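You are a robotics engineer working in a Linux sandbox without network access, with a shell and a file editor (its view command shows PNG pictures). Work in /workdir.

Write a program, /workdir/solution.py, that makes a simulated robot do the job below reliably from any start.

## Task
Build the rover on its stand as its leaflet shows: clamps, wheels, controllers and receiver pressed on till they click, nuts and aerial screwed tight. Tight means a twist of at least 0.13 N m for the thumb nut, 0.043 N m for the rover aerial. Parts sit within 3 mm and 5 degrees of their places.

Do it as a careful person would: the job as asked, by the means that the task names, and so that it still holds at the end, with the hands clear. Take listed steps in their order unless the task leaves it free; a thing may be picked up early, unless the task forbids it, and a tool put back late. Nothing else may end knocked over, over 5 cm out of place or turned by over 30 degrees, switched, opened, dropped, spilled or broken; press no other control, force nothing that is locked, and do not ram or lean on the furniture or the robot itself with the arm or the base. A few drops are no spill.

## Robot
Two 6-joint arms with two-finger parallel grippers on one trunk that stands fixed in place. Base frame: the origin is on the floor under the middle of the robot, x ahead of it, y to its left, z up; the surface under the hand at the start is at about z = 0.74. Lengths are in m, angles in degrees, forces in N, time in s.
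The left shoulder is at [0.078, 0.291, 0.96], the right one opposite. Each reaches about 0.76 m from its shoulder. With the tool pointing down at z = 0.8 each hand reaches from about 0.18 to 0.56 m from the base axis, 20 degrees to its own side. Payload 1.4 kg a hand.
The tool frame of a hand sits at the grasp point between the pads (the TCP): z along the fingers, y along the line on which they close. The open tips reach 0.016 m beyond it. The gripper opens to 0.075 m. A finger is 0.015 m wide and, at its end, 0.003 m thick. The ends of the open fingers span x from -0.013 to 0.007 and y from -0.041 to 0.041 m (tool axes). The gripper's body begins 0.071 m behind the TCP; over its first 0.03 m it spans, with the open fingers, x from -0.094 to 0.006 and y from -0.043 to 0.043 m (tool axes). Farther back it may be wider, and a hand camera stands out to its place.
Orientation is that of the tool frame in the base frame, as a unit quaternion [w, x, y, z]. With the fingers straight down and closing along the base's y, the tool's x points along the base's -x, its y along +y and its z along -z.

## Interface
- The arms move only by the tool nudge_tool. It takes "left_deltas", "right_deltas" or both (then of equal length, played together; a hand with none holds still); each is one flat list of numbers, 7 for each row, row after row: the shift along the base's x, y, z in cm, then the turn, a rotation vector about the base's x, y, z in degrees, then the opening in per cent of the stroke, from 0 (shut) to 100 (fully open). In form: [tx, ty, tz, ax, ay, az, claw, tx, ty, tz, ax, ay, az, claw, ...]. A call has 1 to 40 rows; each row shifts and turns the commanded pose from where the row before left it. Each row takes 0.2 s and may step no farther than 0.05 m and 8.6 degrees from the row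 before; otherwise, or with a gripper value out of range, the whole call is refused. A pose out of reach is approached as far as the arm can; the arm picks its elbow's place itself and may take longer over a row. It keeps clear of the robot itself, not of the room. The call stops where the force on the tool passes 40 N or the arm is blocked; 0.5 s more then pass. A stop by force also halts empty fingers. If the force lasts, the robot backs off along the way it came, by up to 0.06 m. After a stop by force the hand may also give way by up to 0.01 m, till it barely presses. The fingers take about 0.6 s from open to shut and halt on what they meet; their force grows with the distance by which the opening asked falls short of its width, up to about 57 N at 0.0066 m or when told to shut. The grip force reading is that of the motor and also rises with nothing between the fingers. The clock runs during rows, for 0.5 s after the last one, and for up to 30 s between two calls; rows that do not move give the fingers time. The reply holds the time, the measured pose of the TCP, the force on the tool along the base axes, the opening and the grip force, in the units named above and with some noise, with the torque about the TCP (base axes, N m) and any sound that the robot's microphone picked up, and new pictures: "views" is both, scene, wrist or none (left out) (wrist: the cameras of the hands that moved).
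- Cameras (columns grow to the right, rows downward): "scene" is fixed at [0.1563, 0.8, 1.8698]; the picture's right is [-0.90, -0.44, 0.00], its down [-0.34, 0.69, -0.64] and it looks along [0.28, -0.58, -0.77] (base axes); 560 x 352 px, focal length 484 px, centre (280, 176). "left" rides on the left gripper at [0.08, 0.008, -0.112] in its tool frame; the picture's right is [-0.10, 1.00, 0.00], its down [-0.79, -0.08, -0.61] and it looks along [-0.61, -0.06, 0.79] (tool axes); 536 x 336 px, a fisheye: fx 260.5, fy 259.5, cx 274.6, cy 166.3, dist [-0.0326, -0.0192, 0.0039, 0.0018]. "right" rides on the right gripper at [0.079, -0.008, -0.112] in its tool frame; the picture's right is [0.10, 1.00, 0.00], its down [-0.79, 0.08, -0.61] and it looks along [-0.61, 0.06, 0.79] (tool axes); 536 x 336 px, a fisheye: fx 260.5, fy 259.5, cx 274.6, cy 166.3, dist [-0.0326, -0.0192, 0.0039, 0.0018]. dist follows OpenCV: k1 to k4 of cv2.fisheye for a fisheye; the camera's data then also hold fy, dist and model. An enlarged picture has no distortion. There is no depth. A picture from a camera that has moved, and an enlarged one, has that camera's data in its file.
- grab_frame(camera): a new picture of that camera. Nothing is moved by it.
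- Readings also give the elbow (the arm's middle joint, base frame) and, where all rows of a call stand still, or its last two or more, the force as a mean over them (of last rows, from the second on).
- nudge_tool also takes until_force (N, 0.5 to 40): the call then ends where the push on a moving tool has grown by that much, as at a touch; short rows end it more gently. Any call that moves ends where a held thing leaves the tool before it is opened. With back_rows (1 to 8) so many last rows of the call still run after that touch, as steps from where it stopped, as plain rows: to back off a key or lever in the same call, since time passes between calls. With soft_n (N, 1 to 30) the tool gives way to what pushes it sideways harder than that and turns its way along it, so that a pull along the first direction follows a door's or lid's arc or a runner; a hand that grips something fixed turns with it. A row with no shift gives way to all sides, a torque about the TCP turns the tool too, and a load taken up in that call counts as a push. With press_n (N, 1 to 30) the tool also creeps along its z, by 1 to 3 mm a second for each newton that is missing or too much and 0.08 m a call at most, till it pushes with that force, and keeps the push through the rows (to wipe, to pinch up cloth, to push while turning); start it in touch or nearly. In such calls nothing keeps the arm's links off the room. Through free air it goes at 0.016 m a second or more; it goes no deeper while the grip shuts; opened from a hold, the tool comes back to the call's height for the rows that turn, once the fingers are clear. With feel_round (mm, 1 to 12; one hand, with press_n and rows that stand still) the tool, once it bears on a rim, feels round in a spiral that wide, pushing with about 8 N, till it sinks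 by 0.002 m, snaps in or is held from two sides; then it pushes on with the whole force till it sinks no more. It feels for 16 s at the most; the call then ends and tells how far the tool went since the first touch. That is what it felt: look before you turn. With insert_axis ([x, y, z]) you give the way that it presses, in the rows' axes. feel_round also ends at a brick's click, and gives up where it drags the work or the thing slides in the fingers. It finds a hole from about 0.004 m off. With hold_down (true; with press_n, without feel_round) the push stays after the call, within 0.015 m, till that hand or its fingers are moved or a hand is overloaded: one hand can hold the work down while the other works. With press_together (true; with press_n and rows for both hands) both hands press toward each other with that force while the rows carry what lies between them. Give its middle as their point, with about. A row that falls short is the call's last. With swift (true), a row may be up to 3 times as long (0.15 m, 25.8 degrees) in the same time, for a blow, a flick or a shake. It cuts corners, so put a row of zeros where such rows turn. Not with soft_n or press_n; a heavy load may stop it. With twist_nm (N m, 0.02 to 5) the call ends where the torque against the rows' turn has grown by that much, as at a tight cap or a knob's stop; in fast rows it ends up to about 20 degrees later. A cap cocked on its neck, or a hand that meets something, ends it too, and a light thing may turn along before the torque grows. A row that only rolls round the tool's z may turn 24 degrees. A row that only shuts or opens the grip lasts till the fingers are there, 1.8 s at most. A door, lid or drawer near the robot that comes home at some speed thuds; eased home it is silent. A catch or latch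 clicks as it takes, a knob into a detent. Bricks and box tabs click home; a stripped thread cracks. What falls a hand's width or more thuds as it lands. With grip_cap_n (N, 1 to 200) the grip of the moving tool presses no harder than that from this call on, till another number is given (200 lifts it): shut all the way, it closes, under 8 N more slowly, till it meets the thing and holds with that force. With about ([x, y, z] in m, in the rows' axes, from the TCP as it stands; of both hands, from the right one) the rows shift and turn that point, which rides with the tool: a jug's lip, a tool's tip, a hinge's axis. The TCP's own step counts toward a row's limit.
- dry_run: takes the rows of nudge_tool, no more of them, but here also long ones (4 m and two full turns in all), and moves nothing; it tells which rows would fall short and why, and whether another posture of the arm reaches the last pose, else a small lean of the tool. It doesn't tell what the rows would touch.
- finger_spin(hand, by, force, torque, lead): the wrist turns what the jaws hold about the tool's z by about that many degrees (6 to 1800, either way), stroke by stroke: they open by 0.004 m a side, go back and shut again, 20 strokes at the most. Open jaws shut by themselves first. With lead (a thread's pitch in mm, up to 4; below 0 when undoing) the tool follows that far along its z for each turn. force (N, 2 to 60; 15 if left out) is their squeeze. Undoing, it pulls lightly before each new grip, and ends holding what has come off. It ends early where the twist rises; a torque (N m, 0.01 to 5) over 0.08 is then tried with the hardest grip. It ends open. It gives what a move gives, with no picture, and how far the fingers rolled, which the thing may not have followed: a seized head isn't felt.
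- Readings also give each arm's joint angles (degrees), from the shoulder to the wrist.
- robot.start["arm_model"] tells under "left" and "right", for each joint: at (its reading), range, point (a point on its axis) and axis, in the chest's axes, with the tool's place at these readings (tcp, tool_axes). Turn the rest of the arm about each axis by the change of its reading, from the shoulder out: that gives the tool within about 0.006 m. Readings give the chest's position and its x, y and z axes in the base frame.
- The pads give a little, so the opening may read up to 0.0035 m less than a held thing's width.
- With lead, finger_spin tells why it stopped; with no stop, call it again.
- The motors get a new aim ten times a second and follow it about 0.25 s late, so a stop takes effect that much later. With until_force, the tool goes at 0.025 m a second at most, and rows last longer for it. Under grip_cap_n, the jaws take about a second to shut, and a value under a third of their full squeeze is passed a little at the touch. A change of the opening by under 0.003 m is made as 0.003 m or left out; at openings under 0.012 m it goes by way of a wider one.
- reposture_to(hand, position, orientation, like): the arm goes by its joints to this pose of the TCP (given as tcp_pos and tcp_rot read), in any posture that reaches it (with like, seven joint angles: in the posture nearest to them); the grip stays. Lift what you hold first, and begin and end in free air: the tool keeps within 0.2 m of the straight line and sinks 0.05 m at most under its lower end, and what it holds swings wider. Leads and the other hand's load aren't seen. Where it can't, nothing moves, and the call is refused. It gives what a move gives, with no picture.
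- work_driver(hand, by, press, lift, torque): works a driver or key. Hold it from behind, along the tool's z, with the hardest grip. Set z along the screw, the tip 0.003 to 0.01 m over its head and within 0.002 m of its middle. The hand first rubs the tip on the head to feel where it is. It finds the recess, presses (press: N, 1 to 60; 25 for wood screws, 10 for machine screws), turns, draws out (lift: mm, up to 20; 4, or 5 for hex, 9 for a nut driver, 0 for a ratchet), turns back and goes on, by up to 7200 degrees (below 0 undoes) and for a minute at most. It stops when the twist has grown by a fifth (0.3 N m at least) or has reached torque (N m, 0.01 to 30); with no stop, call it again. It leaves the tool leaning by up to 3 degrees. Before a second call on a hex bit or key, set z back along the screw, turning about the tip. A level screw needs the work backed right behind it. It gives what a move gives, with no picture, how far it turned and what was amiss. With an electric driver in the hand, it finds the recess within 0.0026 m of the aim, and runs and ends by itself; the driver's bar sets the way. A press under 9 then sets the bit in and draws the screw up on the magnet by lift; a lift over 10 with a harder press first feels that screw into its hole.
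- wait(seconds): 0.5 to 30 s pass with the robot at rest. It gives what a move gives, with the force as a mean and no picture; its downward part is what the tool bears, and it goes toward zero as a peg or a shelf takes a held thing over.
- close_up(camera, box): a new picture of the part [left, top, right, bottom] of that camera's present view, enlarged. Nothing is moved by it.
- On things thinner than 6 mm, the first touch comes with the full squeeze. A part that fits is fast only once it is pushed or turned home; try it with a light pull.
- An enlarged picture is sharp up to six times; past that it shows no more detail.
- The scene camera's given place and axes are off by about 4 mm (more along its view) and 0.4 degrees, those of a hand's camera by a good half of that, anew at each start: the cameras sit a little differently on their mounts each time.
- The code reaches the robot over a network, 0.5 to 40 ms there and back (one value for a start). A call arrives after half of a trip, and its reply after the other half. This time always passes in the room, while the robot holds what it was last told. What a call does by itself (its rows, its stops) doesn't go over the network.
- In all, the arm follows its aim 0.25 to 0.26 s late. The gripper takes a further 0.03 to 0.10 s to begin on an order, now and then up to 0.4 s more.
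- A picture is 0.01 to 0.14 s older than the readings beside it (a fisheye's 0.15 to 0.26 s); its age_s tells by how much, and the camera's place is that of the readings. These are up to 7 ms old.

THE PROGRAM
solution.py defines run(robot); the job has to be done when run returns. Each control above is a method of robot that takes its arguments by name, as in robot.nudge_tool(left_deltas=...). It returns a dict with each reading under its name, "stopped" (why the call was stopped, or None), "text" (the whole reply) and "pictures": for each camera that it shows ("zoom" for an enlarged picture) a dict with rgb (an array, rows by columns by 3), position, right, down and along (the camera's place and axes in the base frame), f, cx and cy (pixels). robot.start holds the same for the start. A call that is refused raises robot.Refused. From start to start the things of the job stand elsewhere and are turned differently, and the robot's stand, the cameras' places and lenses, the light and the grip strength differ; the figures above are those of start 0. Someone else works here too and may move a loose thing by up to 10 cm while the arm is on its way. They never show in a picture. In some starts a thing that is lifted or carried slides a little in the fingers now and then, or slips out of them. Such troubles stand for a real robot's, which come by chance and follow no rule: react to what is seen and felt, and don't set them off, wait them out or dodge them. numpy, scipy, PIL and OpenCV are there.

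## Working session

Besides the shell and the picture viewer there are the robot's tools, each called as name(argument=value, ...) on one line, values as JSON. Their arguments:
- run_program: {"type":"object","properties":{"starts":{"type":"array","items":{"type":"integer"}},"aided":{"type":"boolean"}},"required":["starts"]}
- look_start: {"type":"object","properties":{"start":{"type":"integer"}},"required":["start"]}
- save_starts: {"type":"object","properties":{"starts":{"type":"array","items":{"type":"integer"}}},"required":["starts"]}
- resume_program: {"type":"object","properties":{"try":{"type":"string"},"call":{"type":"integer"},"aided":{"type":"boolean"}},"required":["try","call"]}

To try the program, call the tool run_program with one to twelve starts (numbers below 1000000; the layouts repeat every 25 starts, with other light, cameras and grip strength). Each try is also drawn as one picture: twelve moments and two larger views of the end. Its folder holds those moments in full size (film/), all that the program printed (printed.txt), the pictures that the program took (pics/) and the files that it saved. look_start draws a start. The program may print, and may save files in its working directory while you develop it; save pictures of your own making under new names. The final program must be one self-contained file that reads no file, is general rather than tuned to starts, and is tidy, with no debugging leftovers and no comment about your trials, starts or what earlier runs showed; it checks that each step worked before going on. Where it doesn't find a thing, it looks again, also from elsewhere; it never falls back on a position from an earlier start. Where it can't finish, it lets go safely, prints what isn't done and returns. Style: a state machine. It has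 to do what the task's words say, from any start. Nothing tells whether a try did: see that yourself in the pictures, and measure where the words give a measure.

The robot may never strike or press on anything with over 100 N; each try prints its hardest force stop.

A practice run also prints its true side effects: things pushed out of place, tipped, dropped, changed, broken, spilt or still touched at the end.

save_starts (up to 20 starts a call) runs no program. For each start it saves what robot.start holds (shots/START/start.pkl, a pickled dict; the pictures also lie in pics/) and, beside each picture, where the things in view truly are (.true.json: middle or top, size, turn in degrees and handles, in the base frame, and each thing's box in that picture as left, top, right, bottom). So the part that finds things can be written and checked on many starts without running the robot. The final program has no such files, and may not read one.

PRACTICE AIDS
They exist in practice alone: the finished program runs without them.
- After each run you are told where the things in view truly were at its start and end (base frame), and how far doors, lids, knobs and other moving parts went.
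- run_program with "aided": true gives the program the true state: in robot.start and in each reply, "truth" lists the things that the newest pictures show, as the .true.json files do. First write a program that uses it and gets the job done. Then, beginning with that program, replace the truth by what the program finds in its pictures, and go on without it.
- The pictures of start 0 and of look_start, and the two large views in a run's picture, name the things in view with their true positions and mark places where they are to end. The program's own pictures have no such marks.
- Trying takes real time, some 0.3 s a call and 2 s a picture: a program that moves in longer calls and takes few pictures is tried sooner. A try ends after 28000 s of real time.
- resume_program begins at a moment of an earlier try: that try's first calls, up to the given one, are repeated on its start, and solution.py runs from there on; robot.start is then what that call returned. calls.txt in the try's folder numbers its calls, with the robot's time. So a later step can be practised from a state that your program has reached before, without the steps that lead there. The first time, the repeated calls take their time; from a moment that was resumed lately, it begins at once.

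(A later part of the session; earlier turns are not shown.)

```bash
cd /workdir; cat src/e_world.py src/g_job.py
```

```text
from d_arms import *  #dev


# ---------------------------------------------------------------- finding things on the table

def kind(count, signs, rests=((np.eye(3), 0),), period=360):
    """How many there are, their signs (a paint, its middle in mm, its area in mm2), the ways they lie, their symmetry."""
    return SimpleNamespace(count=count, signs=signs, rests=[shift(z=z) @ pose(R) for R, z in rests], period=period)


KINDS = {
    'chassis': kind(1, [('orange', (-90, 0, 4), 100, 1500), ('dark', (0, 0, 5), 9000, 40000)], [(None, STAND / MM)]),
    'rack': kind(2, [('wood', (62, 0, 5), 5000, 26000)]),
    'holder': kind(1, [('wood', (0, 0, 5), 500, 3500)], period=90),
    'deck': kind(1, [('blue', (0, 0, 4), 3500, 16000)]),
    'battery': kind(1, [('blue', (0, 0, 12), 900, 5500)], period=180),
    'clamp': kind(2, [('orange', (0, 0, 3), 250, 2400)], [(rx(90), 8.1)]),
    'motor': kind(4, [('red', (0, 0, -14.6), 50, 600)], [(ry(90), 9.9)]),
    'nut': kind(2, [('red', (0, 0, 7), 120, 900)], period=10),
    'controller': kind(2, [('red', (0, 0, 5), 50, 1500), ('any', (0, 0, 8), 200, 2400)], period=180),
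    'receiver': kind(1, [('dark', (0, 0, 7), 200, 2000), ('any', (0, 0, 7), 300, 2400)]),
    'wheel': kind(4, [('yellow', (0, 0, 0), 200, 2500)], [(rx(-90), 27.3)]),
    'aerial': kind(1, [('black', (0, 0, 30), 300, 2500)], [(None, 0), (ry(90), 6.3)]),
}
WORK_AREA = np.array([[0.26, -0.78], [0.84, 0.56]])


def surface(solids, spacing=2.5 * MM):
    """Points along all edges of the solids, and more sparsely over their ends."""
    points = []
    for s in solids:
        ends = list(s.corners[s.edges[:, :2]])
        for ring in np.split(s.corners, 2):
            lines = [(ring[0], ring[1], ring[3], ring[2])] if len(ring) == 4 else []
            for a, b, c, d in lines:
                n = int(np.linalg.norm(b - a) / (3 * spacing)) + 2
                ends += list(zip(np.linspace(a, b, n)[1:-1], np.linspace(c, d, n)[1:-1]))
        points += [np.linspace(a, b, int(np.linalg.norm(b - a) / spacing) + 2) for a, b in ends]
    points = np.vstack(points)
    return points[np.unique(np.round(points / (0.5 * spacing)), axis=0, return_index=True)[1]]


SURFACES = {name: surface(solids) for name, solids in MODELS.items()}


class Thing:
    """A thing that lies loose (on the table, in one of its rests), or rides on a parent: the chassis or an arm."""

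    def __init__(self, name, M, merit=0.0, rest=None):
        self.name, self.local, self.parent, self.merit, self.rest = name, M, None, merit, rest
        self.home, self.gripped, self.spread = None, None, 8.0

    @property
    def pose(self):
        return self.local if self.parent is None else self.parent.pose @ self.local

    @property
    def solids(self):
        return MODELS[self.name]

    def put(self, M, parent=None):
        self.parent, self.local = parent, M if parent is None else inv(parent.pose) @ M


def with_contents(name):
    return MODELS[name] + [s.moved(M) for inner, M in CONTENTS.get(name, []) for s in MODELS[inner]]


def stretch(point):
    """How far a point lies from the nearer shoulder, as seen from above."""
    return min(np.linalg.norm(point[:2] - shoulder(hand)[:2]) for hand in SIDE)


def within_reach(point):
    return stretch(point) < 0.8 and (point[:2] > WORK_AREA[0]).all() and (point[:2] < WORK_AREA[1]).all()


def blobs(view, paint, height, areas, others):
    """The places on the table of the patches of a paint that have the right size and belong to nothing known."""
    mask = (view.busy() if paint == 'any' else view.paints()[PAINTS.index(paint)] > 0.5).astype(np.uint8)
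    for solids, M in others:
        for s in solids:
            corners = move(M, s.corners)
            if corners[:, 2].min() > 0.01 and s.paint != 'wood':
                cv2.fillConvexPoly(mask, cv2.convexHull(np.round(view.pixel(corners)).astype(np.int32)), 0)
    scale = view.f * MM / np.linalg.norm(view.ground(view.size / 2, height) - view.pose[:3, 3])
    brush = np.ones((int(2 * scale) * 2 + 1,) * 2, np.uint8)
    mask = cv2.morphologyEx(mask, cv2.MORPH_CLOSE, brush)
    if paint in ('any', 'black', 'dark'):
        mask = cv2.morphologyEx(mask, cv2.MORPH_OPEN, brush)
    _, _, stats, middles = cv2.connectedComponentsWithStats(mask)
    for pixels, uv in zip(stats[1:, 4], middles[1:]):
        point, right, below = view.ground(uv + [(0, 0), (1, 0), (0, 1)], height)
        area = pixels * abs(np.cross(right - point, below - point)[2]) / MM ** 2
        if areas[0] < area < areas[1] and within_reach(point):
            yield point


def likelihood(view, solids, fit, others):
    """How surely a fit shows the thing (0 to 1), going by its edges, its paints and how much of it is in sight."""
    shown = len(patches(view, solids, fit.pose, others)[1]) / max(len(patches(view, solids, fit.pose)[1]), 1)
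    paint = max(paint_match(view, solids, fit.pose, others), 0.6 * fit.found ** 2)
    return fit.found * paint * min(1.0, 0.3 + 1.4 * shown)


def recognise(view, name, rest, spot, point, others):
    """The best pose of a kind of thing that lies with its spot at point, and the merit of the fit."""
    sort, solids, back = KINDS[name], with_contents(name), inv(view.pose)
    size = np.linalg.norm(SURFACES[name] - spot, axis=1).max()
    scale = view.f / move(back, point)[2]
    reach = (0.009 + 0.2 * size) * scale
    view = view.crop(view.pixel(move(back, point)), reach + (size + 0.03) * scale)
    cell, finds = int(np.clip(round(size * scale / 20), 1, 4)), []
    for yaw in np.arange(0, sort.period, 10 if size > 0.05 else 15):
        M = pose(rz(yaw)) @ rest
        M[:3, 3] = point - M[:3, :3] @ spot
        edges, faces = outline(view, solids, back @ M, others, 100), patches(view, solids, back @ M, others, 70)
        if len(edges[0]) >= 12:
            step, score = slide(view, back @ M, edges, faces, cell, reach)
            M[:3, 3] += view.ground(view.pixel(move(back, point)) + step, point[2]) - point
            finds.append((score, M))
    best = (np.eye(4), 0.0)
    for _, M in sorted(finds, key=lambda f: -f[0])[:3]:
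        fit = snap(view, solids, back @ M, back @ M, doubt([0.5, 0.5, 8, 6, 6, 0.5], level(M)), others,
                   (3 * cell + 2, 2 * cell + 2, cell + 2, 3, 3, 2, 2))
        best = max(best, (view.pose @ fit.pose, likelihood(view, solids, fit, others)), key=lambda b: b[1])
    return best


def overlap(one, two):
    """Whether two things would stand in each other."""
    if 'rack' in (one.name, two.name):
        return False
    small, large = sorted((one, two), key=lambda t: np.ptp(SURFACES[t.name], axis=0).prod())
    points, shape = move(inv(large.pose) @ small.pose, SURFACES[small.name]), SURFACES[large.name]
    return np.mean(((points > shape.min(0) - MM) & (points < shape.max(0) + MM)).all(1)) > 0.12


def detect(view, names, known, others):
    """The things of these kinds that a view shows beside the known ones, best first; others may hide them."""
    finds, things = [], []
    for name in names:
        for (paint, spot, *areas), rest in itertools.product(KINDS[name].signs, KINDS[name].rests):
            spot = np.array(spot) * MM
            finds += [Thing(name, *recognise(view, name, rest, spot, point, others), rest)
                      for point in blobs(view, paint, TABLE + move(rest, spot)[2], areas, others)]
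    for thing in sorted(finds, key=lambda t: -t.merit):
        wanted = sum(t.name == thing.name for t in known + things) < KINDS[thing.name].count
        if wanted and thing.merit > 0.28 and not any(overlap(thing, t) for t in known + things):
            things.append(thing)
    return things


def overview(robot):
    """The work area as the scene camera sees it, pieced together from enlarged pictures."""
    whole = view_of(robot.start['pictures']['scene'])
    corners = np.array([(x, y, TABLE) for x in WORK_AREA[:, 0] for y in WORK_AREA[:, 1]])
    corners = move(inv(whole.pose), corners)
    uv = whole.pixel(corners)
    low, high = np.maximum(uv.min(0), 0).astype(int), np.minimum(uv.max(0), whole.size).astype(int)
    zoom = corners[:, 2].mean() / whole.f / (0.9 * MM)
    tile, area = (whole.size / zoom).astype(int), cv2.convexHull(uv.astype(np.float32))
    centre = (whole.centre - low) * zoom
    size = tuple(int(v) for v in (high - low) * zoom)
    rgb = np.zeros(size[::-1] + (3,), np.uint8)
    starts = [np.linspace(a, b - t, int((b - a - t) / (t - 4)) + 2).astype(int) for a, b, t in zip(low, high, tile)]
    for corner in itertools.product(*starts):
        frame = (corner + tile * np.array([(0, 0), (1, 0), (1, 1), (0, 1)])).astype(np.float32)
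        if cv2.intersectConvexConvex(area, frame)[0] > 0.05 * np.prod(tile):
            picture = robot.close_up(camera='scene', box=[int(v) for v in (*frame[0], *frame[2])])['pictures']['zoom']
            k = whole.f * zoom / picture['f']
            warp = np.array([[k, 0, centre[0] - k * picture['cx']], [0, k, centre[1] - k * picture['cy']]])
            cv2.warpAffine(np.ascontiguousarray(picture['rgb']), warp, size, rgb, borderMode=cv2.BORDER_TRANSPARENT)
    return View(rgb, whole.f * zoom, centre, whole.pose)
from f_plan import *  #dev


# ---------------------------------------------------------------- the job

PARK = np.array([0, -50, 110, 85, 90, 0.0])
STANCES = ((25, 0, 0), (25, 0, 70), (35, 35, 30), (55, 0, 0), (40, 0, 0, 0.22), (35, -35, -30), (25, 0, -70), (10, 0, 0))
SEARCH_ORDER = (('chassis',), ('rack',), ('holder', 'deck', 'battery'),
                ('clamp', 'motor', 'nut', 'controller', 'receiver', 'wheel', 'aerial'))
SWEEP = [(x, y) for i, y in enumerate((-0.09, -0.27, -0.45, 0.09, 0.27, 0.45)) for x in (0.38, 0.55, 0.72)[::(-1) ** i]]
THREADS = {'nut': SimpleNamespace(length=4.6, pitch=0.8, tight=0.13, grip=50),
           'aerial': SimpleNamespace(length=3.5, pitch=0.8, tight=0.043, grip=28)}


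class Seat:
    """A part's place on its base. The part comes from the side way, can first touch at the height rim (mm), is in
    its seat below the height inside, and is then left to rest, pressed till it clicks, poked or squeezed home, or
    screwed down."""

    def __init__(self, name, base, home, rim, inside, finish='rest', way=(0, 0, 1), poses=None):
        self.name, self.base, self.home, self.poses = name, base, home, poses or [home]
        self.rim, self.inside, self.finish, self.way = rim * MM, inside * MM, finish, np.array(way, float)
        self.sway = ((0,), (0,))
        self.thing, self.fast, self.done = None, False, False


def motor_seat(x, side):
    """A motor comes down a little too far out, to pass the socket, and then moves in, to pass the wall."""
    seat = Seat('motor', 'chassis', shift(x, side * 35.4, 10) @ pose(rz(90 * side) @ ry(90)), SOCKET_TOP, 2.5)
    seat.sway = ((16.5, 18.5), (-0.6, 1.4))
    return seat


def clamp_seat(x):
    """A clamp is held with a finger under it, so it is left with its peg half in, leaning away from the hand."""
    poses = [shift(x, 0, SOCKET_TOP - 3.8) @ pose(ry(10) @ rx(side)) @ shift(z=12) @ CROSS for side in (-4, 4)]
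    return Seat('clamp', 'chassis', shift(x, 0, SOCKET_TOP) @ CROSS, 5, 0.9, 'poke', poses=poses)


def wheel_seat(x, side):
    """A wheel is slid onto its shaft with a finger behind it, for which there is room only a little short of home."""
    home = shift(x, side * 63, 10) @ pose(rz(90 - 90 * side) @ rx(-90))
    return Seat('wheel', 'chassis', home, 10, 3.5, 'squeeze', (0, side, 0), [shift(y=2 * side) @ home])


def screw_seat(name, x, foot, top):
    """A threaded part is left where its thread begins."""
    start = foot + THREADS[name].length
    return Seat(name, 'deck', shift(x, 0, foot), top - start, (top - start) / 2, 'screw', poses=[shift(x, 0, start)])


def leaflet():
    """The steps in the leaflet's order; within a step, the far places come first."""
    corners = list(itertools.product((AXLE, -AXLE), (1, -1)))
    return [*[motor_seat(x, s) for x, s in corners], clamp_seat(AXLE), clamp_seat(-AXLE),
            *[wheel_seat(x, s) for x, s in corners],
            Seat('battery', 'chassis', np.eye(4), 5.4, 2.7),
            Seat('deck', 'chassis', shift(z=POST_TOP), STUD_TOP - POST_TOP, 3),
            *[screw_seat('nut', x, DECK_FLOOR, STUD_TOP - POST_TOP) for x in (POST, -POST)],
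            *[Seat('controller', 'deck', shift(x, 0, DECK_FLOOR + 1) @ CROSS, 3.3, 2.3, 'click') for x in (CONTROLLER_X, -CONTROLLER_X)],
            Seat('receiver', 'deck', shift(RECEIVER_X, 0, DECK_FLOOR + 1) @ CROSS, 3.3, 2.3, 'click'),
            screw_seat('aerial', MAST, MAST_FOOT, MAST_TOP)]


class Workbench:
    """The two arms and what is known of the things before them, with the basic moves and looks."""

    def __init__(self, robot):
        self.robot, self.arms = robot, [Arm(hand, robot) for hand in SIDE]
        self.arms[0].other, self.arms[1].other = self.arms[::-1]
        self.things, self.frame, self.seats = [], [], leaflet()

    @property
    def chassis(self):
        return self.frame[0]

    def loose(self, name):
        return [t for t in self.things if t.name == name and t.parent is None]

    def missing(self):
        return [name for name in KINDS if sum(t.name == name for t in self.things) < KINDS[name].count]

    def points(self, without=None):
        return np.vstack([move(t.pose, SURFACES[t.name]) for t in self.things if t is not without and t.parent not in self.arms])

    def later_points(self, thing):
        """What will stand round a part by its turn: all that does now, and the parts fitted earlier with their ways in."""
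        earlier = itertools.takewhile(lambda seat: seat.name != thing.name, self.seats)
        return np.vstack([self.points(thing)] + [
            move(self.chassis.pose @ nudged(seat.home, d * seat.way), SURFACES[seat.name])
            for seat in earlier if seat.base == 'chassis' and not seat.done for d in (0, 0.02 * (1 - seat.way[2]))])

    def bodies(self, view, *without):
        """All that may hide something in a view."""
        back = inv(view.pose)
        near = [t for t in self.things if t not in without
                and view.inside(view.pixel(move(back @ t.pose, SURFACES[t.name][::5])), -10).any()]
        hands = []
        if hasattr(view, 'arm'):
            other = view.arm.other
            hands = [(fingers(round(view.width, 4)), view.tool), (fingers(round(other.width, 4)), back @ other.pose)]
        return [(t.solids, back @ t.pose) for t in near] + hands

    # ------------------------------------------------------------ moving

    def travel(self, arm, M, still=1):
        """Goes to M by the joints, with the other arm out of the way."""
        self.park(arm.other)
        self.swing(arm, M, still)

    def park(self, arm):
        if np.abs(inverse(arm.hand, arm.aim) - PARK).max() > 15:
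            self.swing(arm, arm.at(PARK), 0)

    def swing(self, arm, M, still):
        """Keeps hand and load high enough over all that stands on the table."""
        shape = hand_shape(STROKE)[2]
        if arm.load:
            shape = np.vstack([shape, move(arm.load.local, SURFACES[arm.load.name][::10])])
        ceiling = max(TABLE + HEADROOM, self.points()[:, 2].max() + 0.02 if self.things else 0)
        start, end = arm.q, arm.joints(M)
        path = []
        for q in np.linspace(start, end, int(np.abs(end - start).max() / 6) + 2):
            P = arm.at(q)
            P = nudged(P, UP * max(0, ceiling - move(P, shape)[:, 2].min()))
            path.append(arm.at(np.clip(arm.joints(P), LOW, HIGH)))
        arm.sag = arm.sag / 2
        arm.follow(path + [M], still)

    def viewpoint(self, arm, target, lean, side=0.0, roll=0.0, distance=0.11):
        """A tool pose that shows the target, leaned as asked or as much more as the arm's reach needs."""
        for more in range(0, 60, 5):
            R = tool_axes(heading(target - shoulder(arm.hand)), lean + more, side) @ rz(roll)
            M = pose(R, target - distance * R[:, 2])
            M[2, 3] += max(0, TABLE + HEADROOM - move(M, hand_shape(STROKE)[2])[:, 2].min())
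            if arm.room(M) > 4:
                return M
        return None

    def openness(self, arm, M, points, without=None):
        """The share of the points that nothing hides from the hand's camera at the tool pose M."""
        back = inv(M @ arm.mount)
        points = move(back, points)
        bodies = [(t.solids, back @ t.pose) for t in self.things if t is not without and t.parent not in self.arms]
        return np.mean(cast(bodies, points / points[:, 2:])[0] > points[:, 2] - 2 * MM)

    def viewpoints(self, points, without=None, distance=0.11):
        """The arms and tool poses that show the points, best first."""
        found, target = [], points.mean(0)
        for arm, (side, roll) in itertools.product(self.arms, ((0, 0), (0, 90), (0, -90), (30, 0), (-30, 0))):
            M = self.viewpoint(arm, target, 20, side, roll, distance)
            if M is not None:
                far = np.linalg.norm(target - shoulder(arm.hand))
                found.append((self.openness(arm, M, points, without) - (abs(roll) + abs(side)) / 600 - far, arm, M))
        return [f[1:] for f in sorted(found, key=lambda f: -f[0])]

    # ------------------------------------------------------------ looking

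    def sight_chassis(self, view, tries=12):
        """The chassis's pose as a hand's view shows it, or None. The arm's calibration learns from the sight."""
        calibration, known = view.arm.calibration, self.chassis.pose
        solids = self.chassis.solids + [s.moved(t.local) for t in self.frame[1:] for s in t.solids]
        guess, others = inv(view.pose) @ known, self.bodies(view, *self.frame)
        covariance = 2 * calibration.doubt(view, known)
        fit = locate(view, solids, guess, covariance + doubt([0.1] * 3 + [0.4] * 3), others, tries)
        if fit.found < 0.6:
            fit = max(fit, locate(view, solids, guess, covariance + doubt([0.7] * 3 + [3] * 3), others, 60), key=Fit.merit)
        trace('chassis', view, fit, solids, others, guess)  #dev
        if fit.found < 0.45:
            return None
        calibration.add(view, known, fit)
        view.pose = calibration.camera(view)
        return view.pose @ fit.pose

    def measure_camera(self, arm):
        """Finds how the camera sits on the hand from how it sees the fingers."""
        arm.open_to(0.03)
        view = arm.look(move(arm.pose, np.array([0, 0, -0.005])), 0.04)
        solids = fingers(round(view.width, 4), 'grey')
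        fit = locate(view, solids, view.tool, doubt([0.2, 0.2, 0.2, 2, 2, 4], inv(view.tool)))
        trace('fingers', view, fit, solids, (), view.tool)  #dev
        arm.open_to(STROKE, 3)
        if fit.found > 0.4:
            tip = np.array([0, 0, 0.01])
            arm.calibration.camera_shift = tip - move(inv(view.tool) @ fit.pose, tip)

    def calibrate(self, arm):
        """Looks at the chassis from many sides; returns how often it was found."""
        target = move(self.chassis.pose, np.array([0, 0, 0.01]))
        seen = 0
        for stance in STANCES:
            M = self.viewpoint(arm, target, *stance)
            if M is not None:
                self.travel(arm, M, 2)
                if not arm.calibration.sights:
                    self.measure_camera(arm)
                seen += self.sight_chassis(arm.look(target, 0.125), 150 if seen < 3 else 40) is not None
        return seen

    def add(self, thing):
        """Notes a thing with what it holds. The wheels stand in their racks as they will sit on that side of the rover."""
        self.things.append(thing)
        say('   found', thing.name, thing.pose[:3, 3] / MM, thing.merit)  #dev
        if thing.name == 'chassis':
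            thing.put(pose(rz(heading(thing.pose[:, 0])), (*thing.pose[:2, 3], TABLE + STAND)))
            self.frame = [thing]
        for name, M in CONTENTS.get(thing.name, []):
            if name in self.missing():
                turn = 180 if name == 'wheel' and thing.pose[1, 3] < self.chassis.pose[1, 3] else 0
                self.things.append(Thing(name, thing.pose @ M @ pose(ry(turn)), rest=pose(M[:3, :3], UP * M[2, 3])))
                self.things[-1].home = thing

    def discover(self, view):
        """Notes all missing things that a view shows."""
        for names in SEARCH_ORDER:
            if self.frame or 'chassis' in names:
                for thing in detect(view, [n for n in names if n in self.missing()], self.things, self.bodies(view)):
                    self.add(thing)

    def look_from_above(self):
        for arm in self.arms:
            self.park(arm)
        view = overview(self.robot)
        keep(f'overview{len(self.things) or ""}', (view.rgb, view.f, view.centre, view.pose))  #dev
        self.discover(view)

    def look_round(self, point, radius=0.06):
        """Looks for missing things round a point on the table, with a hand's camera."""
        point = np.r_[point[:2], TABLE + 0.008]
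        ring = np.array([point + r * radius * rz(a)[:, 0] for r in (0.3, 1) for a in range(0, 360, 30)])
        for arm, M in self.viewpoints(ring, distance=0.18)[:1]:
            arm.claw = 100.0
            self.travel(arm, M, 2)
            view = arm.look(point, 0.17)
            trace('round', view, Fit(inv(view.pose) @ self.chassis.pose), self.chassis.solids[:2], (), inv(view.pose) @ self.chassis.pose)  #dev
            self.discover(view)

    def sweep(self, names):
        """Looks over the whole table, patch by patch, until none of these kinds is missing."""
        for x, y in SWEEP:
            if set(names) & set(self.missing()):
                self.look_round((x, self.chassis.pose[1, 3] + y))

    # ------------------------------------------------------------ planning

    def staging_places(self, thing):
        """Poses on free parts of the table where a part can be laid down to be taken anew."""
        shape, around = SURFACES[thing.name][::7], cKDTree(self.points(thing)[:, :2])
        sort, middle, places = KINDS[thing.name], self.chassis.pose[1, 3], []
        for yaw in range(0, 20 if thing.name in THREADS else sort.period, 20):
            spots = [pose(rz(yaw), (x, middle + y, TABLE)) @ sort.rests[0]
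                     for x in np.arange(0.32, 0.57, 0.04) for y in np.arange(-0.42, 0.33, 0.04)]
            places += [M for M in spots if around.query(move(M, shape)[:, :2], distance_upper_bound=0.022)[0].min() > 1]
        return places[::1 + len(places) // 250]

    def base_of(self, seat):
        return next(t for t in self.frame if t.name == seat.base)

    def targets(self, seat):
        M, around = self.base_of(seat).pose, self.points(seat.thing)
        return [Station(seat.name, M @ P, around, M[:3, :3] @ seat.way, turning=seat.finish == 'screw') for P in seat.poses]

    def sources(self, things, skews, around=None):
        """The stations of loose parts; at a skew, the shutting fingers are left to turn the part by that much."""
        return [Station(t.name, t.pose @ level(t.pose) @ pose(rz(skew)) @ inv(level(t.pose)),
                        self.points(t) if around is None else around, thing=t, skewed=skew != 0)
                for t in things for skew in skews if not (skew and t.home)]

    def awkward(self, thing):
        """Whether a loose part will be out of reach by its turn, or in the way before it."""
        later = self.later_points(thing)
        if cKDTree(later[len(self.points(thing)):]).query(move(thing.pose, SURFACES[thing.name]))[0].min() < 4 * MM:
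            return True
        return not any(station.can_take(self.arms) for station in self.sources([thing], (0, -15, 15), later))

    def by_stage(self, sources, targets):
        """The best carry of a part to a staging place from which it can go to one of the targets."""
        thing, found = sources[0].thing, []
        around = self.points(thing)
        stages = [Station(thing.name, P, around, UP) for P in self.staging_places(thing)]
        costs = [hope(self.arms, sources, [s]) + hope(self.arms, [s], targets) for s in stages]
        for i in np.argsort(costs)[:min(np.isfinite(costs).sum(), 12)]:
            first = best_carry(self.arms, sources, [stages[i]])
            second = first and best_carry(self.arms, [Station(thing.name, stages[i].pose, around)], targets)
            if second:
                first.cost, first.staged = first.cost + second.cost, True
                found.append(first)
            if len(found) == 4:
                break
        return cheapest(found)

    def route(self, things, seat):
        """The next carry toward a seat: straight there if one grip suits both ends, else to a staging place."""
        targets = self.targets(seat)
        for skews in ((0,), (-15, 15), (-30, 30)):
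            sources = [s for s in self.sources(things, skews) if s.can_take(self.arms)]
            direct = [s for s in sources if s.thing.rest is not None]
            best = best_carry(self.arms, direct, targets) if direct else None
            if best and best.cost < 4:
                return best
            for source in sorted(sources, key=lambda s: min(s.strain(arm).min() for arm in self.arms)):
                best = cheapest([best, self.by_stage([source], targets)])
                if best:
                    return best
        return None
```

```bash
cd /workdir; cat src/f_plan.py
```

```text
from e_world import *  #dev


# ---------------------------------------------------------------- grips and where the hand fits

PAD = np.array([0, 0, 11 * MM])
LEANS = range(-30, 56, 5)
HOVER, HEADROOM = 0.045, 0.095
FIRST_TURN = 45
FINGERTIP = np.array([(x, y, 16) for x in (-5.6, 6) for y in (-2.8, 2.8)]) * MM
FINGER_FACE = np.array([(x, 0, z) for z in np.arange(-5, 16.1) for x in np.linspace(6, np.interp(z, (-5.5, 16), (-22, -5.6)), 7)]) * MM


def pinches(sites, width, leans=LEANS, cost=0.0, yaws=(0, 180)):
    """Ways to pinch a lying part. A site has the closing line as its y, and its origin where the fingertips end."""
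    found = []
    for site, lean, yaw in itertools.product(sites, leans, yaws):
        R, a = tool_axes(yaw, lean), np.radians(abs(lean))
        M = site @ pose(R, UP * (5 * np.cos(a) + 6 * np.sin(a)) * MM - R @ PAD)
        found.append(SimpleNamespace(pose=M, width=width * MM, cost=cost + abs(lean - 15) / 100))
    return found


def about_x(height, angle):
    return shift(z=height) @ pose(rx(angle))


def shaft_pinches():
    """Pinches of a motor's shaft, each as near to the collar as the outline of the fingers allows."""
    grips = pinches([about_x(9.9, roll) @ shift(z=-5.5) for roll in range(-40, 50, 10)], 5, range(-30, 31, 10))
    for grip in grips:
        x, y, z = move(grip.pose, FINGER_FACE).T / MM
        grip.pose = shift(20.3 - x[np.hypot(y, z - 9.9) < 4].min()) @ grip.pose
    return grips


CROSS = pose(rz(90))
GRIPS = {
    'motor': shaft_pinches()
    + pinches([about_x(9.9, roll) @ shift(-13, 0, -3) for roll in range(-30, 31, 10)], 20, range(-30, 51, 10), 0.5)
    + pinches([shift(-8, 0, 5) @ CROSS], 41.1, cost=1),
    'clamp': pinches([shift(x, -4.45, 2.5) for x in (-32, -26, -16, 16, 26, 32)], 8.9, range(-35, 51, 5)),
    'wheel': pinches([shift(x, 0, 36) for x in (-8, 0, 8)], 19.6),
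    'battery': pinches([shift(0, 0, 8)], 34.8) + pinches([shift(x, 0, 8) for x in (-22, 22)], 34.8, cost=1)
    + pinches([shift(0, 0, 8) @ CROSS], 69.8, cost=2),
    'deck': pinches([shift(0, 0, 1.8)], 52) + pinches([shift(x, 0, 1.8) for x in (-30, 30)], 52, cost=0.5)
    + pinches([shift(x, 0, 1.8) for x in (-65, 65)], 52, cost=1.5),
    'nut': pinches([shift(z=5.5)], 19.6, yaws=(0,)),
    'controller': pinches([shift(z=10.3) @ CROSS], 26.9) + pinches([shift(z=10.3)], 19.6, cost=0.3),
    'receiver': pinches([shift(z=6.5) @ CROSS], 33.8) + pinches([shift(z=6.5)], 21.8, cost=0.3),
    'aerial': pinches([shift(z=15)], 12.6, yaws=(0,)) + pinches([shift(-2.5, 0, 12)], 12.6, range(35, 56, 5), 2, (0,)),
}
TURNS = {'motor': 4, 'clamp': 2, 'battery': 2, 'controller': 2, 'nut': 24, 'aerial': 24}


@functools.lru_cache
def likenesses(name):
    """The turns of a part that leave it looking the same."""
    n = TURNS.get(name, 1)
    return np.array([pose(rz(360 * k / n)) for k in range(n)])


@functools.lru_cache
def grip_poses(name):
    """The tool's pose in the part's frame, for each likeness and grip."""
    return likenesses(name)[:, None] @ inv(KINDS[name].rests[0]) @ np.array([grip.pose for grip in GRIPS[name]])


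def way_out(T):
    """The direction in which open fingers come to and leave the tool pose T."""
    d = UP - T[..., 2:3, 1] * T[..., :3, 1] - 0.2 * T[..., :3, 2]
    return d / np.linalg.norm(d, axis=-1, keepdims=True)


@functools.lru_cache(64)
def hand_shape(width):
    """The hand's faces and corners; its body counts as some millimetres larger than it is."""
    solids = fingers(width) + PALM
    extra = np.array([0, 0.5, 2] * 2 + [4] * len(PALM)) * MM
    return (np.vstack([s.normals for s in solids]), np.concatenate([s.offsets + e for s, e in zip(solids, extra)]),
            np.vstack([s.corners for s in solids]), np.repeat(extra, 8))


def distances(T, width, points):
    """How far the hand keeps from each of the points; 1 for those well beside or before it."""
    normals, offsets, corners, _ = hand_shape(round(width, 3))
    local, found = move(inv(T), points), np.ones(len(points))
    near = (np.abs(local[:, 1]) < corners[:, 1].max() + 0.008) & (local[:, 2] < 0.024)
    found[near] = (local[near] @ normals.T - offsets).reshape(near.sum(), len(offsets) // 6, 6).max(2).min(1)
    return found


def clearance(T, width, points):
    """How far the hand keeps from the points and from the table."""
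    _, _, corners, extra = hand_shape(round(width, 3))
    return distances(T, width, points).min(initial=(move(T, corners)[:, 2] - extra).min() - TABLE)


def wrist_clear(arm, T, points):
    frames = links(arm.hand, inverse(arm.hand, T))
    joints = np.array([move(frames[2], np.array([-ELBOW_STEP, 0, FORE - 0.06])), frames[3][:3, 3], frames[4][:3, 3]])
    low = joints[joints[:, 2] < points[:, 2].max(initial=0) + 0.047]
    return joints[:, 2].min() > TABLE + 0.047 and all(np.linalg.norm(points - j, axis=1).min() > 0.047 for j in low)


class Station:
    """A part's pose, where it is to be taken or left (along way_in), with what stands round it. Rates the grips there."""

    def __init__(self, name, M, around, way_in=None, thing=None, skewed=False, turning=False):
        self.name, self.pose, self.around, self.way_in, self.thing, self.turning = name, M, around, way_in, thing, turning
        self.tools, self.own, self.known = M @ grip_poses(name), move(thing.pose if thing else M, SURFACES[name]), {}
        self.slacks = ((3, 0), (1.5, 0.3)) if way_in is not None else ((14, 1), (9, 1.3)) if skewed else ((7, 0), (4, 0.3), (2.5, 0.8))

    def strain(self, arm):
        """For each likeness and grip, the arm's strain; where it cannot get there, it is infinite."""
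        if arm not in self.known:
            T = self.tools
            room = np.minimum(arm.room(T), arm.room(nudged(T, HOVER * way_out(T))) + 1)
            lowest = (T[..., 2, :3] @ hand_shape(0.01)[2].T - hand_shape(0.01)[3]).min(-1) + T[..., 2, 3]
            cost = np.where((room > 1) & (lowest > TABLE), arm.strain(T, room), np.inf)
            self.known[arm] = np.maximum(cost, np.roll(cost, FIRST_TURN // 15, 0)) if self.turning else cost
        return self.known[arm]

    def space(self, v, g):
        """The widest opening that there is room for, and the cost of how tight it is; or None."""
        if (v, g) not in self.known:
            T, width = self.tools[v, g], GRIPS[self.name][g].width
            around = self.around[np.abs(self.around - T[:3, 3] + 0.09 * T[:3, 2]).max(1) < 0.15]
            points, self.known[v, g] = np.vstack([around, self.own]), None
            shut = [(nudged(T, d * (UP if self.way_in is None else self.way_in)), width, around) for d in (0, 0.012)]
            for slack, cost in self.slacks:
                opening, least = min(width + 2 * slack * MM, STROKE), 2.5 * MM
                for trial in shut + [(nudged(T, d * way_out(T)), opening, points) for d in (0, 0.01, 0.025, HOVER)]:
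                    least = min(least, clearance(*trial)) if least > 0.6 * MM else least
                if least > 0.6 * MM:
                    self.known[v, g] = opening, cost + 0.5 * (2.5 - least / MM)
                    break
        return self.known[v, g]

    def hold(self, arm, g):
        """The best way for the arm to have grip g here, or None."""
        strain = self.strain(arm)[:, g]
        for v in np.argsort(strain)[:min(np.isfinite(strain).sum(), 10)]:
            if self.space(v, g) and wrist_clear(arm, self.tools[v, g], self.around):
                opening, cost = self.space(v, g)
                return SimpleNamespace(thing=self.thing, tool=self.tools[v, g], part=self.pose @ likenesses(self.name)[v],
                                       width=GRIPS[self.name][g].width, opening=opening, cost=cost + strain[v])
        return None

    def can_take(self, arms):
        return any(self.hold(arm, g) for arm in arms for g in np.argsort(self.strain(arm).min(0)))


def cheapest(options):
    return min((option for option in options if option), key=lambda option: option.cost, default=None)


def hopes(arms, sources, targets):
    """For each way to pair them, the least that each grip can cost, going by the arms' reach alone."""
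    own = np.array([grip.cost for grip in GRIPS[sources[0].name]])
    return [(own + source.strain(arm).min(0) + target.strain(arm).min(0), arm, source, target)
            for arm, source, target in itertools.product(arms, sources, targets)]


def hope(arms, sources, targets):
    return min(costs.min() for costs, *_ in hopes(arms, sources, targets))


def best_carry(arms, sources, targets):
    """The best way for one arm to carry a part from one of the sources to one of the targets, or None."""
    options = [(cost, g, *pair) for costs, *pair in hopes(arms, sources, targets) for g, cost in enumerate(costs)]
    best = None
    for least, g, arm, source, target in sorted(options, key=lambda option: option[0]):
        if least >= (best.cost - 0.1 if best else np.inf):
            break
        leave = target.hold(arm, g)
        take = leave and source.hold(arm, g)
        if take:
            cost = GRIPS[source.name][g].cost + take.cost + leave.cost
            best = cheapest([best, SimpleNamespace(arm=arm, take=take, leave=leave, cost=cost, staged=False)])
    return best


POKES = np.array([pose(tool_axes(yaw, lean) @ rz(roll)) for yaw, lean, roll in itertools.product(
    range(-90, 91, 15), (0, 10, 20, 30, 40, 45, 50, 55, 60, 65, 70, 80), (0, -60, 60, -90, 90))])
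WIGGLES = np.array([pose(turn_matrix(v)) for v in itertools.product((0, -1.5, 1.5), repeat=3)])


def fingertip_on(tools, point, push):
    """The tool poses, shifted so that the shut fingers touch the point with what is foremost along push."""
    tips = FINGERTIP @ tools[:, :3, :3].transpose(0, 2, 1)
    touching = np.exp((tips @ push - (tips @ push).max(1, keepdims=True)) / (0.4 * MM))[..., None]
    return nudged(tools, point - tools[:, :3, 3] - (tips * touching).sum(1) / touching.sum(1))


def pokes(arms, point, push, around, force, margin=2.5 * MM):
    """The arms and poses in which shut fingers can press on a point along the direction push, best first."""
    tools = fingertip_on(POKES[POKES[:, :3, 2] @ push > 0.3], point, push)
    around, found = around[np.linalg.norm(around - point, axis=1) < 0.32], []
    for arm in arms:
        rooms = np.minimum(arm.room(tools), arm.room(nudged(tools, -0.025 * push)))
        for T, room in zip(tools[rooms > 2], rooms[rooms > 2]):
            pushed, excess = arm.straightest(T, push, point, force) if force > 5 else (push, 0)
            slant = np.linalg.norm(np.cross(pushed, push)) / force
            found.append((arm.strain(T, room) + 1 - T[:3, 2] @ push + 0.3 * abs(T[2, 1]) + 2 * slant + 3 * excess, arm, T))
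    for _, arm, T in sorted(found, key=lambda f: f[0]):
        if all(clearance(nudged(T, -d * push), 0.0, around) > margin for d in (0, 0.012, 0.025)) and wrist_clear(arm, T, around):
            yield arm, T


def vice(hub, yaw, lean, tilt, aside):
    """A grip with one finger on the inside of the chassis's wall, that far aside from a wheel's axis, and the other on
    the wheel, whose outer face is at hub. Returns the tool's pose on the chassis, the width, and how far off the axis it presses."""
    side, R = np.sign(hub[1]), tool_axes(yaw, lean, tilt)
    outward, face = side * R[:, 1], FINGER_FACE @ R.T
    place = np.array([hub[0] + aside, 0, 9 * MM]) - (face[-4, 0], 0, face[:, 2].min())
    place[1] = side * (WALL_INSIDE * MM - (side * face[face[:, 2] + place[2] < WALL_TOP * MM, 1]).max())
    widths = (hub[1] - place[1] - face[:, 1]) / outward[1]
    off_axis = np.linalg.norm((place + face + widths[:, None] * outward - hub)[:, ::2], axis=1)
    width = widths[off_axis < max(24 * MM, off_axis.min() + MM)].max()
    return pose(R, place + outward * width / 2), width, off_axis[np.abs(widths - width) < 0.2 * MM].min()


def vices(arms, base, hub, around):
    """The arms, tool poses and openings with which the fingers can squeeze a wheel home against the wall, best first."""
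    found = []
    for yaw, lean, tilt, aside in itertools.product((-24, -18, -12, 12, 18, 24), range(-20, 51, 10), (-3, 0, 3, 6), range(15, 31, 3)):
        side = np.sign(hub[1])
        T, width, off_axis = vice(hub, yaw, lean, side * tilt, side * np.sign(yaw) * aside * MM)
        for arm in arms:
            room = arm.room(np.array([base @ T, nudged(base @ T, HOVER * way_out(base @ T))])).min()
            if room > 1 and off_axis < 14 * MM:
                found.append((arm.strain(base @ T, room) + off_axis / (4 * MM) + abs(yaw) / 40, arm, base @ T, width + 5 * MM))
    around = around[np.linalg.norm(around - move(base, hub), axis=1) < 0.3]
    for errors in ((-2.5 * MM, 2.5 * MM), (0,)):
        for _, arm, T, opening in sorted(found, key=lambda f: f[0]):
            trials = (nudged(T, d * way_out(T) + error * base[:3, 0]) for d in (0, 0.01, 0.025) for error in errors)
            if all(clearance(M, opening, around) > 1.2 * MM - abs(errors[0]) / 3 for M in trials) and wrist_clear(arm, T, around):
                yield arm, T, opening


def glide(arm, T, points, around, least):
    """Tool poses that keep the fingertip on each of the points in turn, turning a little where hand or joints
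    would run short of room; or None."""
    path = []
    for point in points:
        tools = fingertip_on(WIGGLES @ T, point, -UP)
        near = around[distances(tools[0], 0.0, around) < 0.012]
        ease = np.minimum([clearance(M, 0.0, near) / MM for M in tools], np.minimum(2 * arm.room(tools) - 5, 3))
        if ease.max() < least:
            return None
        T = tools[ease.argmax()]
        path.append(T)
    return path


def longest_run(free):
    """The longest run of true entries, counted downward round a ring."""
    count, best = len(free), []
    for first in range(count):
        run = list(itertools.takewhile(lambda v: free[v], ((first - k) % count for k in range(count))))
        best = max(best, run, key=len)
    return best


def best_arc(arms, station):
    """An arm and its tool poses along the longest clockwise turn of a part on its stud, if it can with a well bent elbow."""
    best = (None, [])
    for elbow in (ELBOW_STEADY + 5, ELBOW_STEADY - 8, 0):
        options = [(longest_run((station.strain(arm)[:, g] < 1.1) & (arm.joints(station.tools[:, g])[:, 2] > elbow)), arm, g)
                   for arm in arms for g, grip in enumerate(GRIPS[station.name]) if grip.cost < 1]
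        for run, arm, g in sorted(options, key=lambda option: -len(option[0])):
            if len(run) > len(best[1]):
                run = longest_run([v in run and bool(station.space(v, g)) and station.space(v, g)[1] < 0.8
                                   and wrist_clear(arm, station.tools[v, g], station.around) for v in range(len(station.tools))])
                best = max(best, (arm, station.tools[run, g]), key=lambda b: len(b[1]))
        if len(best[1]) > 4:
            break
    return best


def depth_in(points, shape):
    """How far each of the points lies inside the outline that a shape has from above."""
    hull = cv2.convexHull((shape[:, :2] / MM).astype(np.float32))
    return np.array([cv2.pointPolygonTest(hull, (float(x), float(y)), True) for x, y in points[:, :2] / MM]) * MM


def top_spots(thing):
    """Some points, spread over a part's top, that a fingertip can rest on."""
    shape = move(thing.pose, SURFACES[thing.name])
    body = max(thing.solids, key=lambda s: np.ptp(s.corners, axis=0).prod() / len(s.corners) ** 0.5)
    corners = move(thing.pose, body.corners)
    spots = corners.mean(0) + np.array(list(itertools.product(range(-46, 47, 2), range(-46, 47, 2), [0]))) * MM
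    spots, chosen = spots[depth_in(spots, corners) > 2.8 * MM], [corners.mean(0)]
    for _ in range(12):
        chosen.append(spots[cKDTree(chosen).query(spots)[0].argmax()])
    return np.array([(*p[:2], shape[np.linalg.norm((shape - p)[:, :2], axis=1) < 6 * MM, 2].max(initial=TABLE)) for p in chosen])


def drag_spots(thing, tops, angle):
    """Where a fingertip can move a part toward a heading, each with a cost and the force to bear down with: behind the
    part and below its top, or else on its top, so far back that the table's friction cannot tip it."""
    shape, ahead = move(thing.pose, SURFACES[thing.name]), rz(angle)[:, 0]
    line = shape.mean(0) - np.arange(0, 0.11, MM)[:, None] * ahead
    behind = line[np.argmax(depth_in(line, shape) < -7 * MM)]
    away = np.linalg.norm((shape - behind)[:, :2], axis=1)
    top = shape[away < away.min() + 6 * MM, 2].max()
    found = [(cost, (*behind[:2], max(top - depth * MM, TABLE + 4 * MM)), 0.0) for depth, cost in ((9, 0), (5, 0.4))]
    firm = depth_in(tops + (tops[:, 2:] - TABLE) * ahead, shape[shape[:, 2] < TABLE + 0.008])
    return found + [(4 - 0.3 * min(firm[k] / MM, 9), tuple(tops[k]), 2.5) for k in np.argsort(-firm)[:6] if firm[k] > -3 * MM]


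def best_drag(arms, thing, around, later):
    """An arm, the tool poses along which its shut fingers drag a part to a nearer or freer place, away from what
    stands round it now and later, and the force to bear down with; or None."""
    shape, tops = move(thing.pose, SURFACES[thing.name]), top_spots(thing)
    middle, present, future = shape.mean(0), cKDTree(around[:, :2]), cKDTree(later[:, :2])
    around = around[np.linalg.norm(around - middle, axis=1) < 0.35]
    least, options = min(present.query(shape[::3, :2])[0].min() - 0.5 * MM, 5 * MM), []

    def badness(way):
        room = future.query(shape[::3, :2] + way[:2])[0].min()
        return 30 * max(stretch(middle + way) - 0.58, 0) - 30 * min(room, 0.035) + 2 * np.linalg.norm(way)

    @functools.cache
    def starts(spot, tight):
        found = itertools.islice(pokes(arms, np.array(spot), -UP, around, 2, (-8 if tight else 2.5) * MM), 5)
        return [(arm, glide(arm, T, np.array([spot] * 6), around, -np.inf)[-1]) for arm, T in found]

    for angle in range(0, 360, 15):
        spots = drag_spots(thing, tops, angle)
        for way in np.outer((0.03, 0.06, 0.09, 0.12), rz(angle)[:, 0]):
            free = all(present.query(shape[::3, :2] + k * way[:2])[0].min() > least for k in np.linspace(0.1, 1, 10))
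            gain = badness(0 * way) - badness(way)
            if free and within_reach(middle + 1.2 * way) and gain > -0.3:
                options += [(10 * (gain < 0.4) - gain + cost + 1.5 * tight, way, spot, force, tight)
                            for cost, spot, force in spots for tight in (False, True)]
    for _, way, spot, force, tight in sorted(options, key=lambda option: option[0]):
        for arm, T in starts(spot, tight):
            path = glide(arm, T, np.linspace(spot, spot + way, int(np.linalg.norm(way) / 0.006) + 1), around, -2.5 if tight else 1.5)
            if path:
                return arm, np.array(path), force
    return None
```

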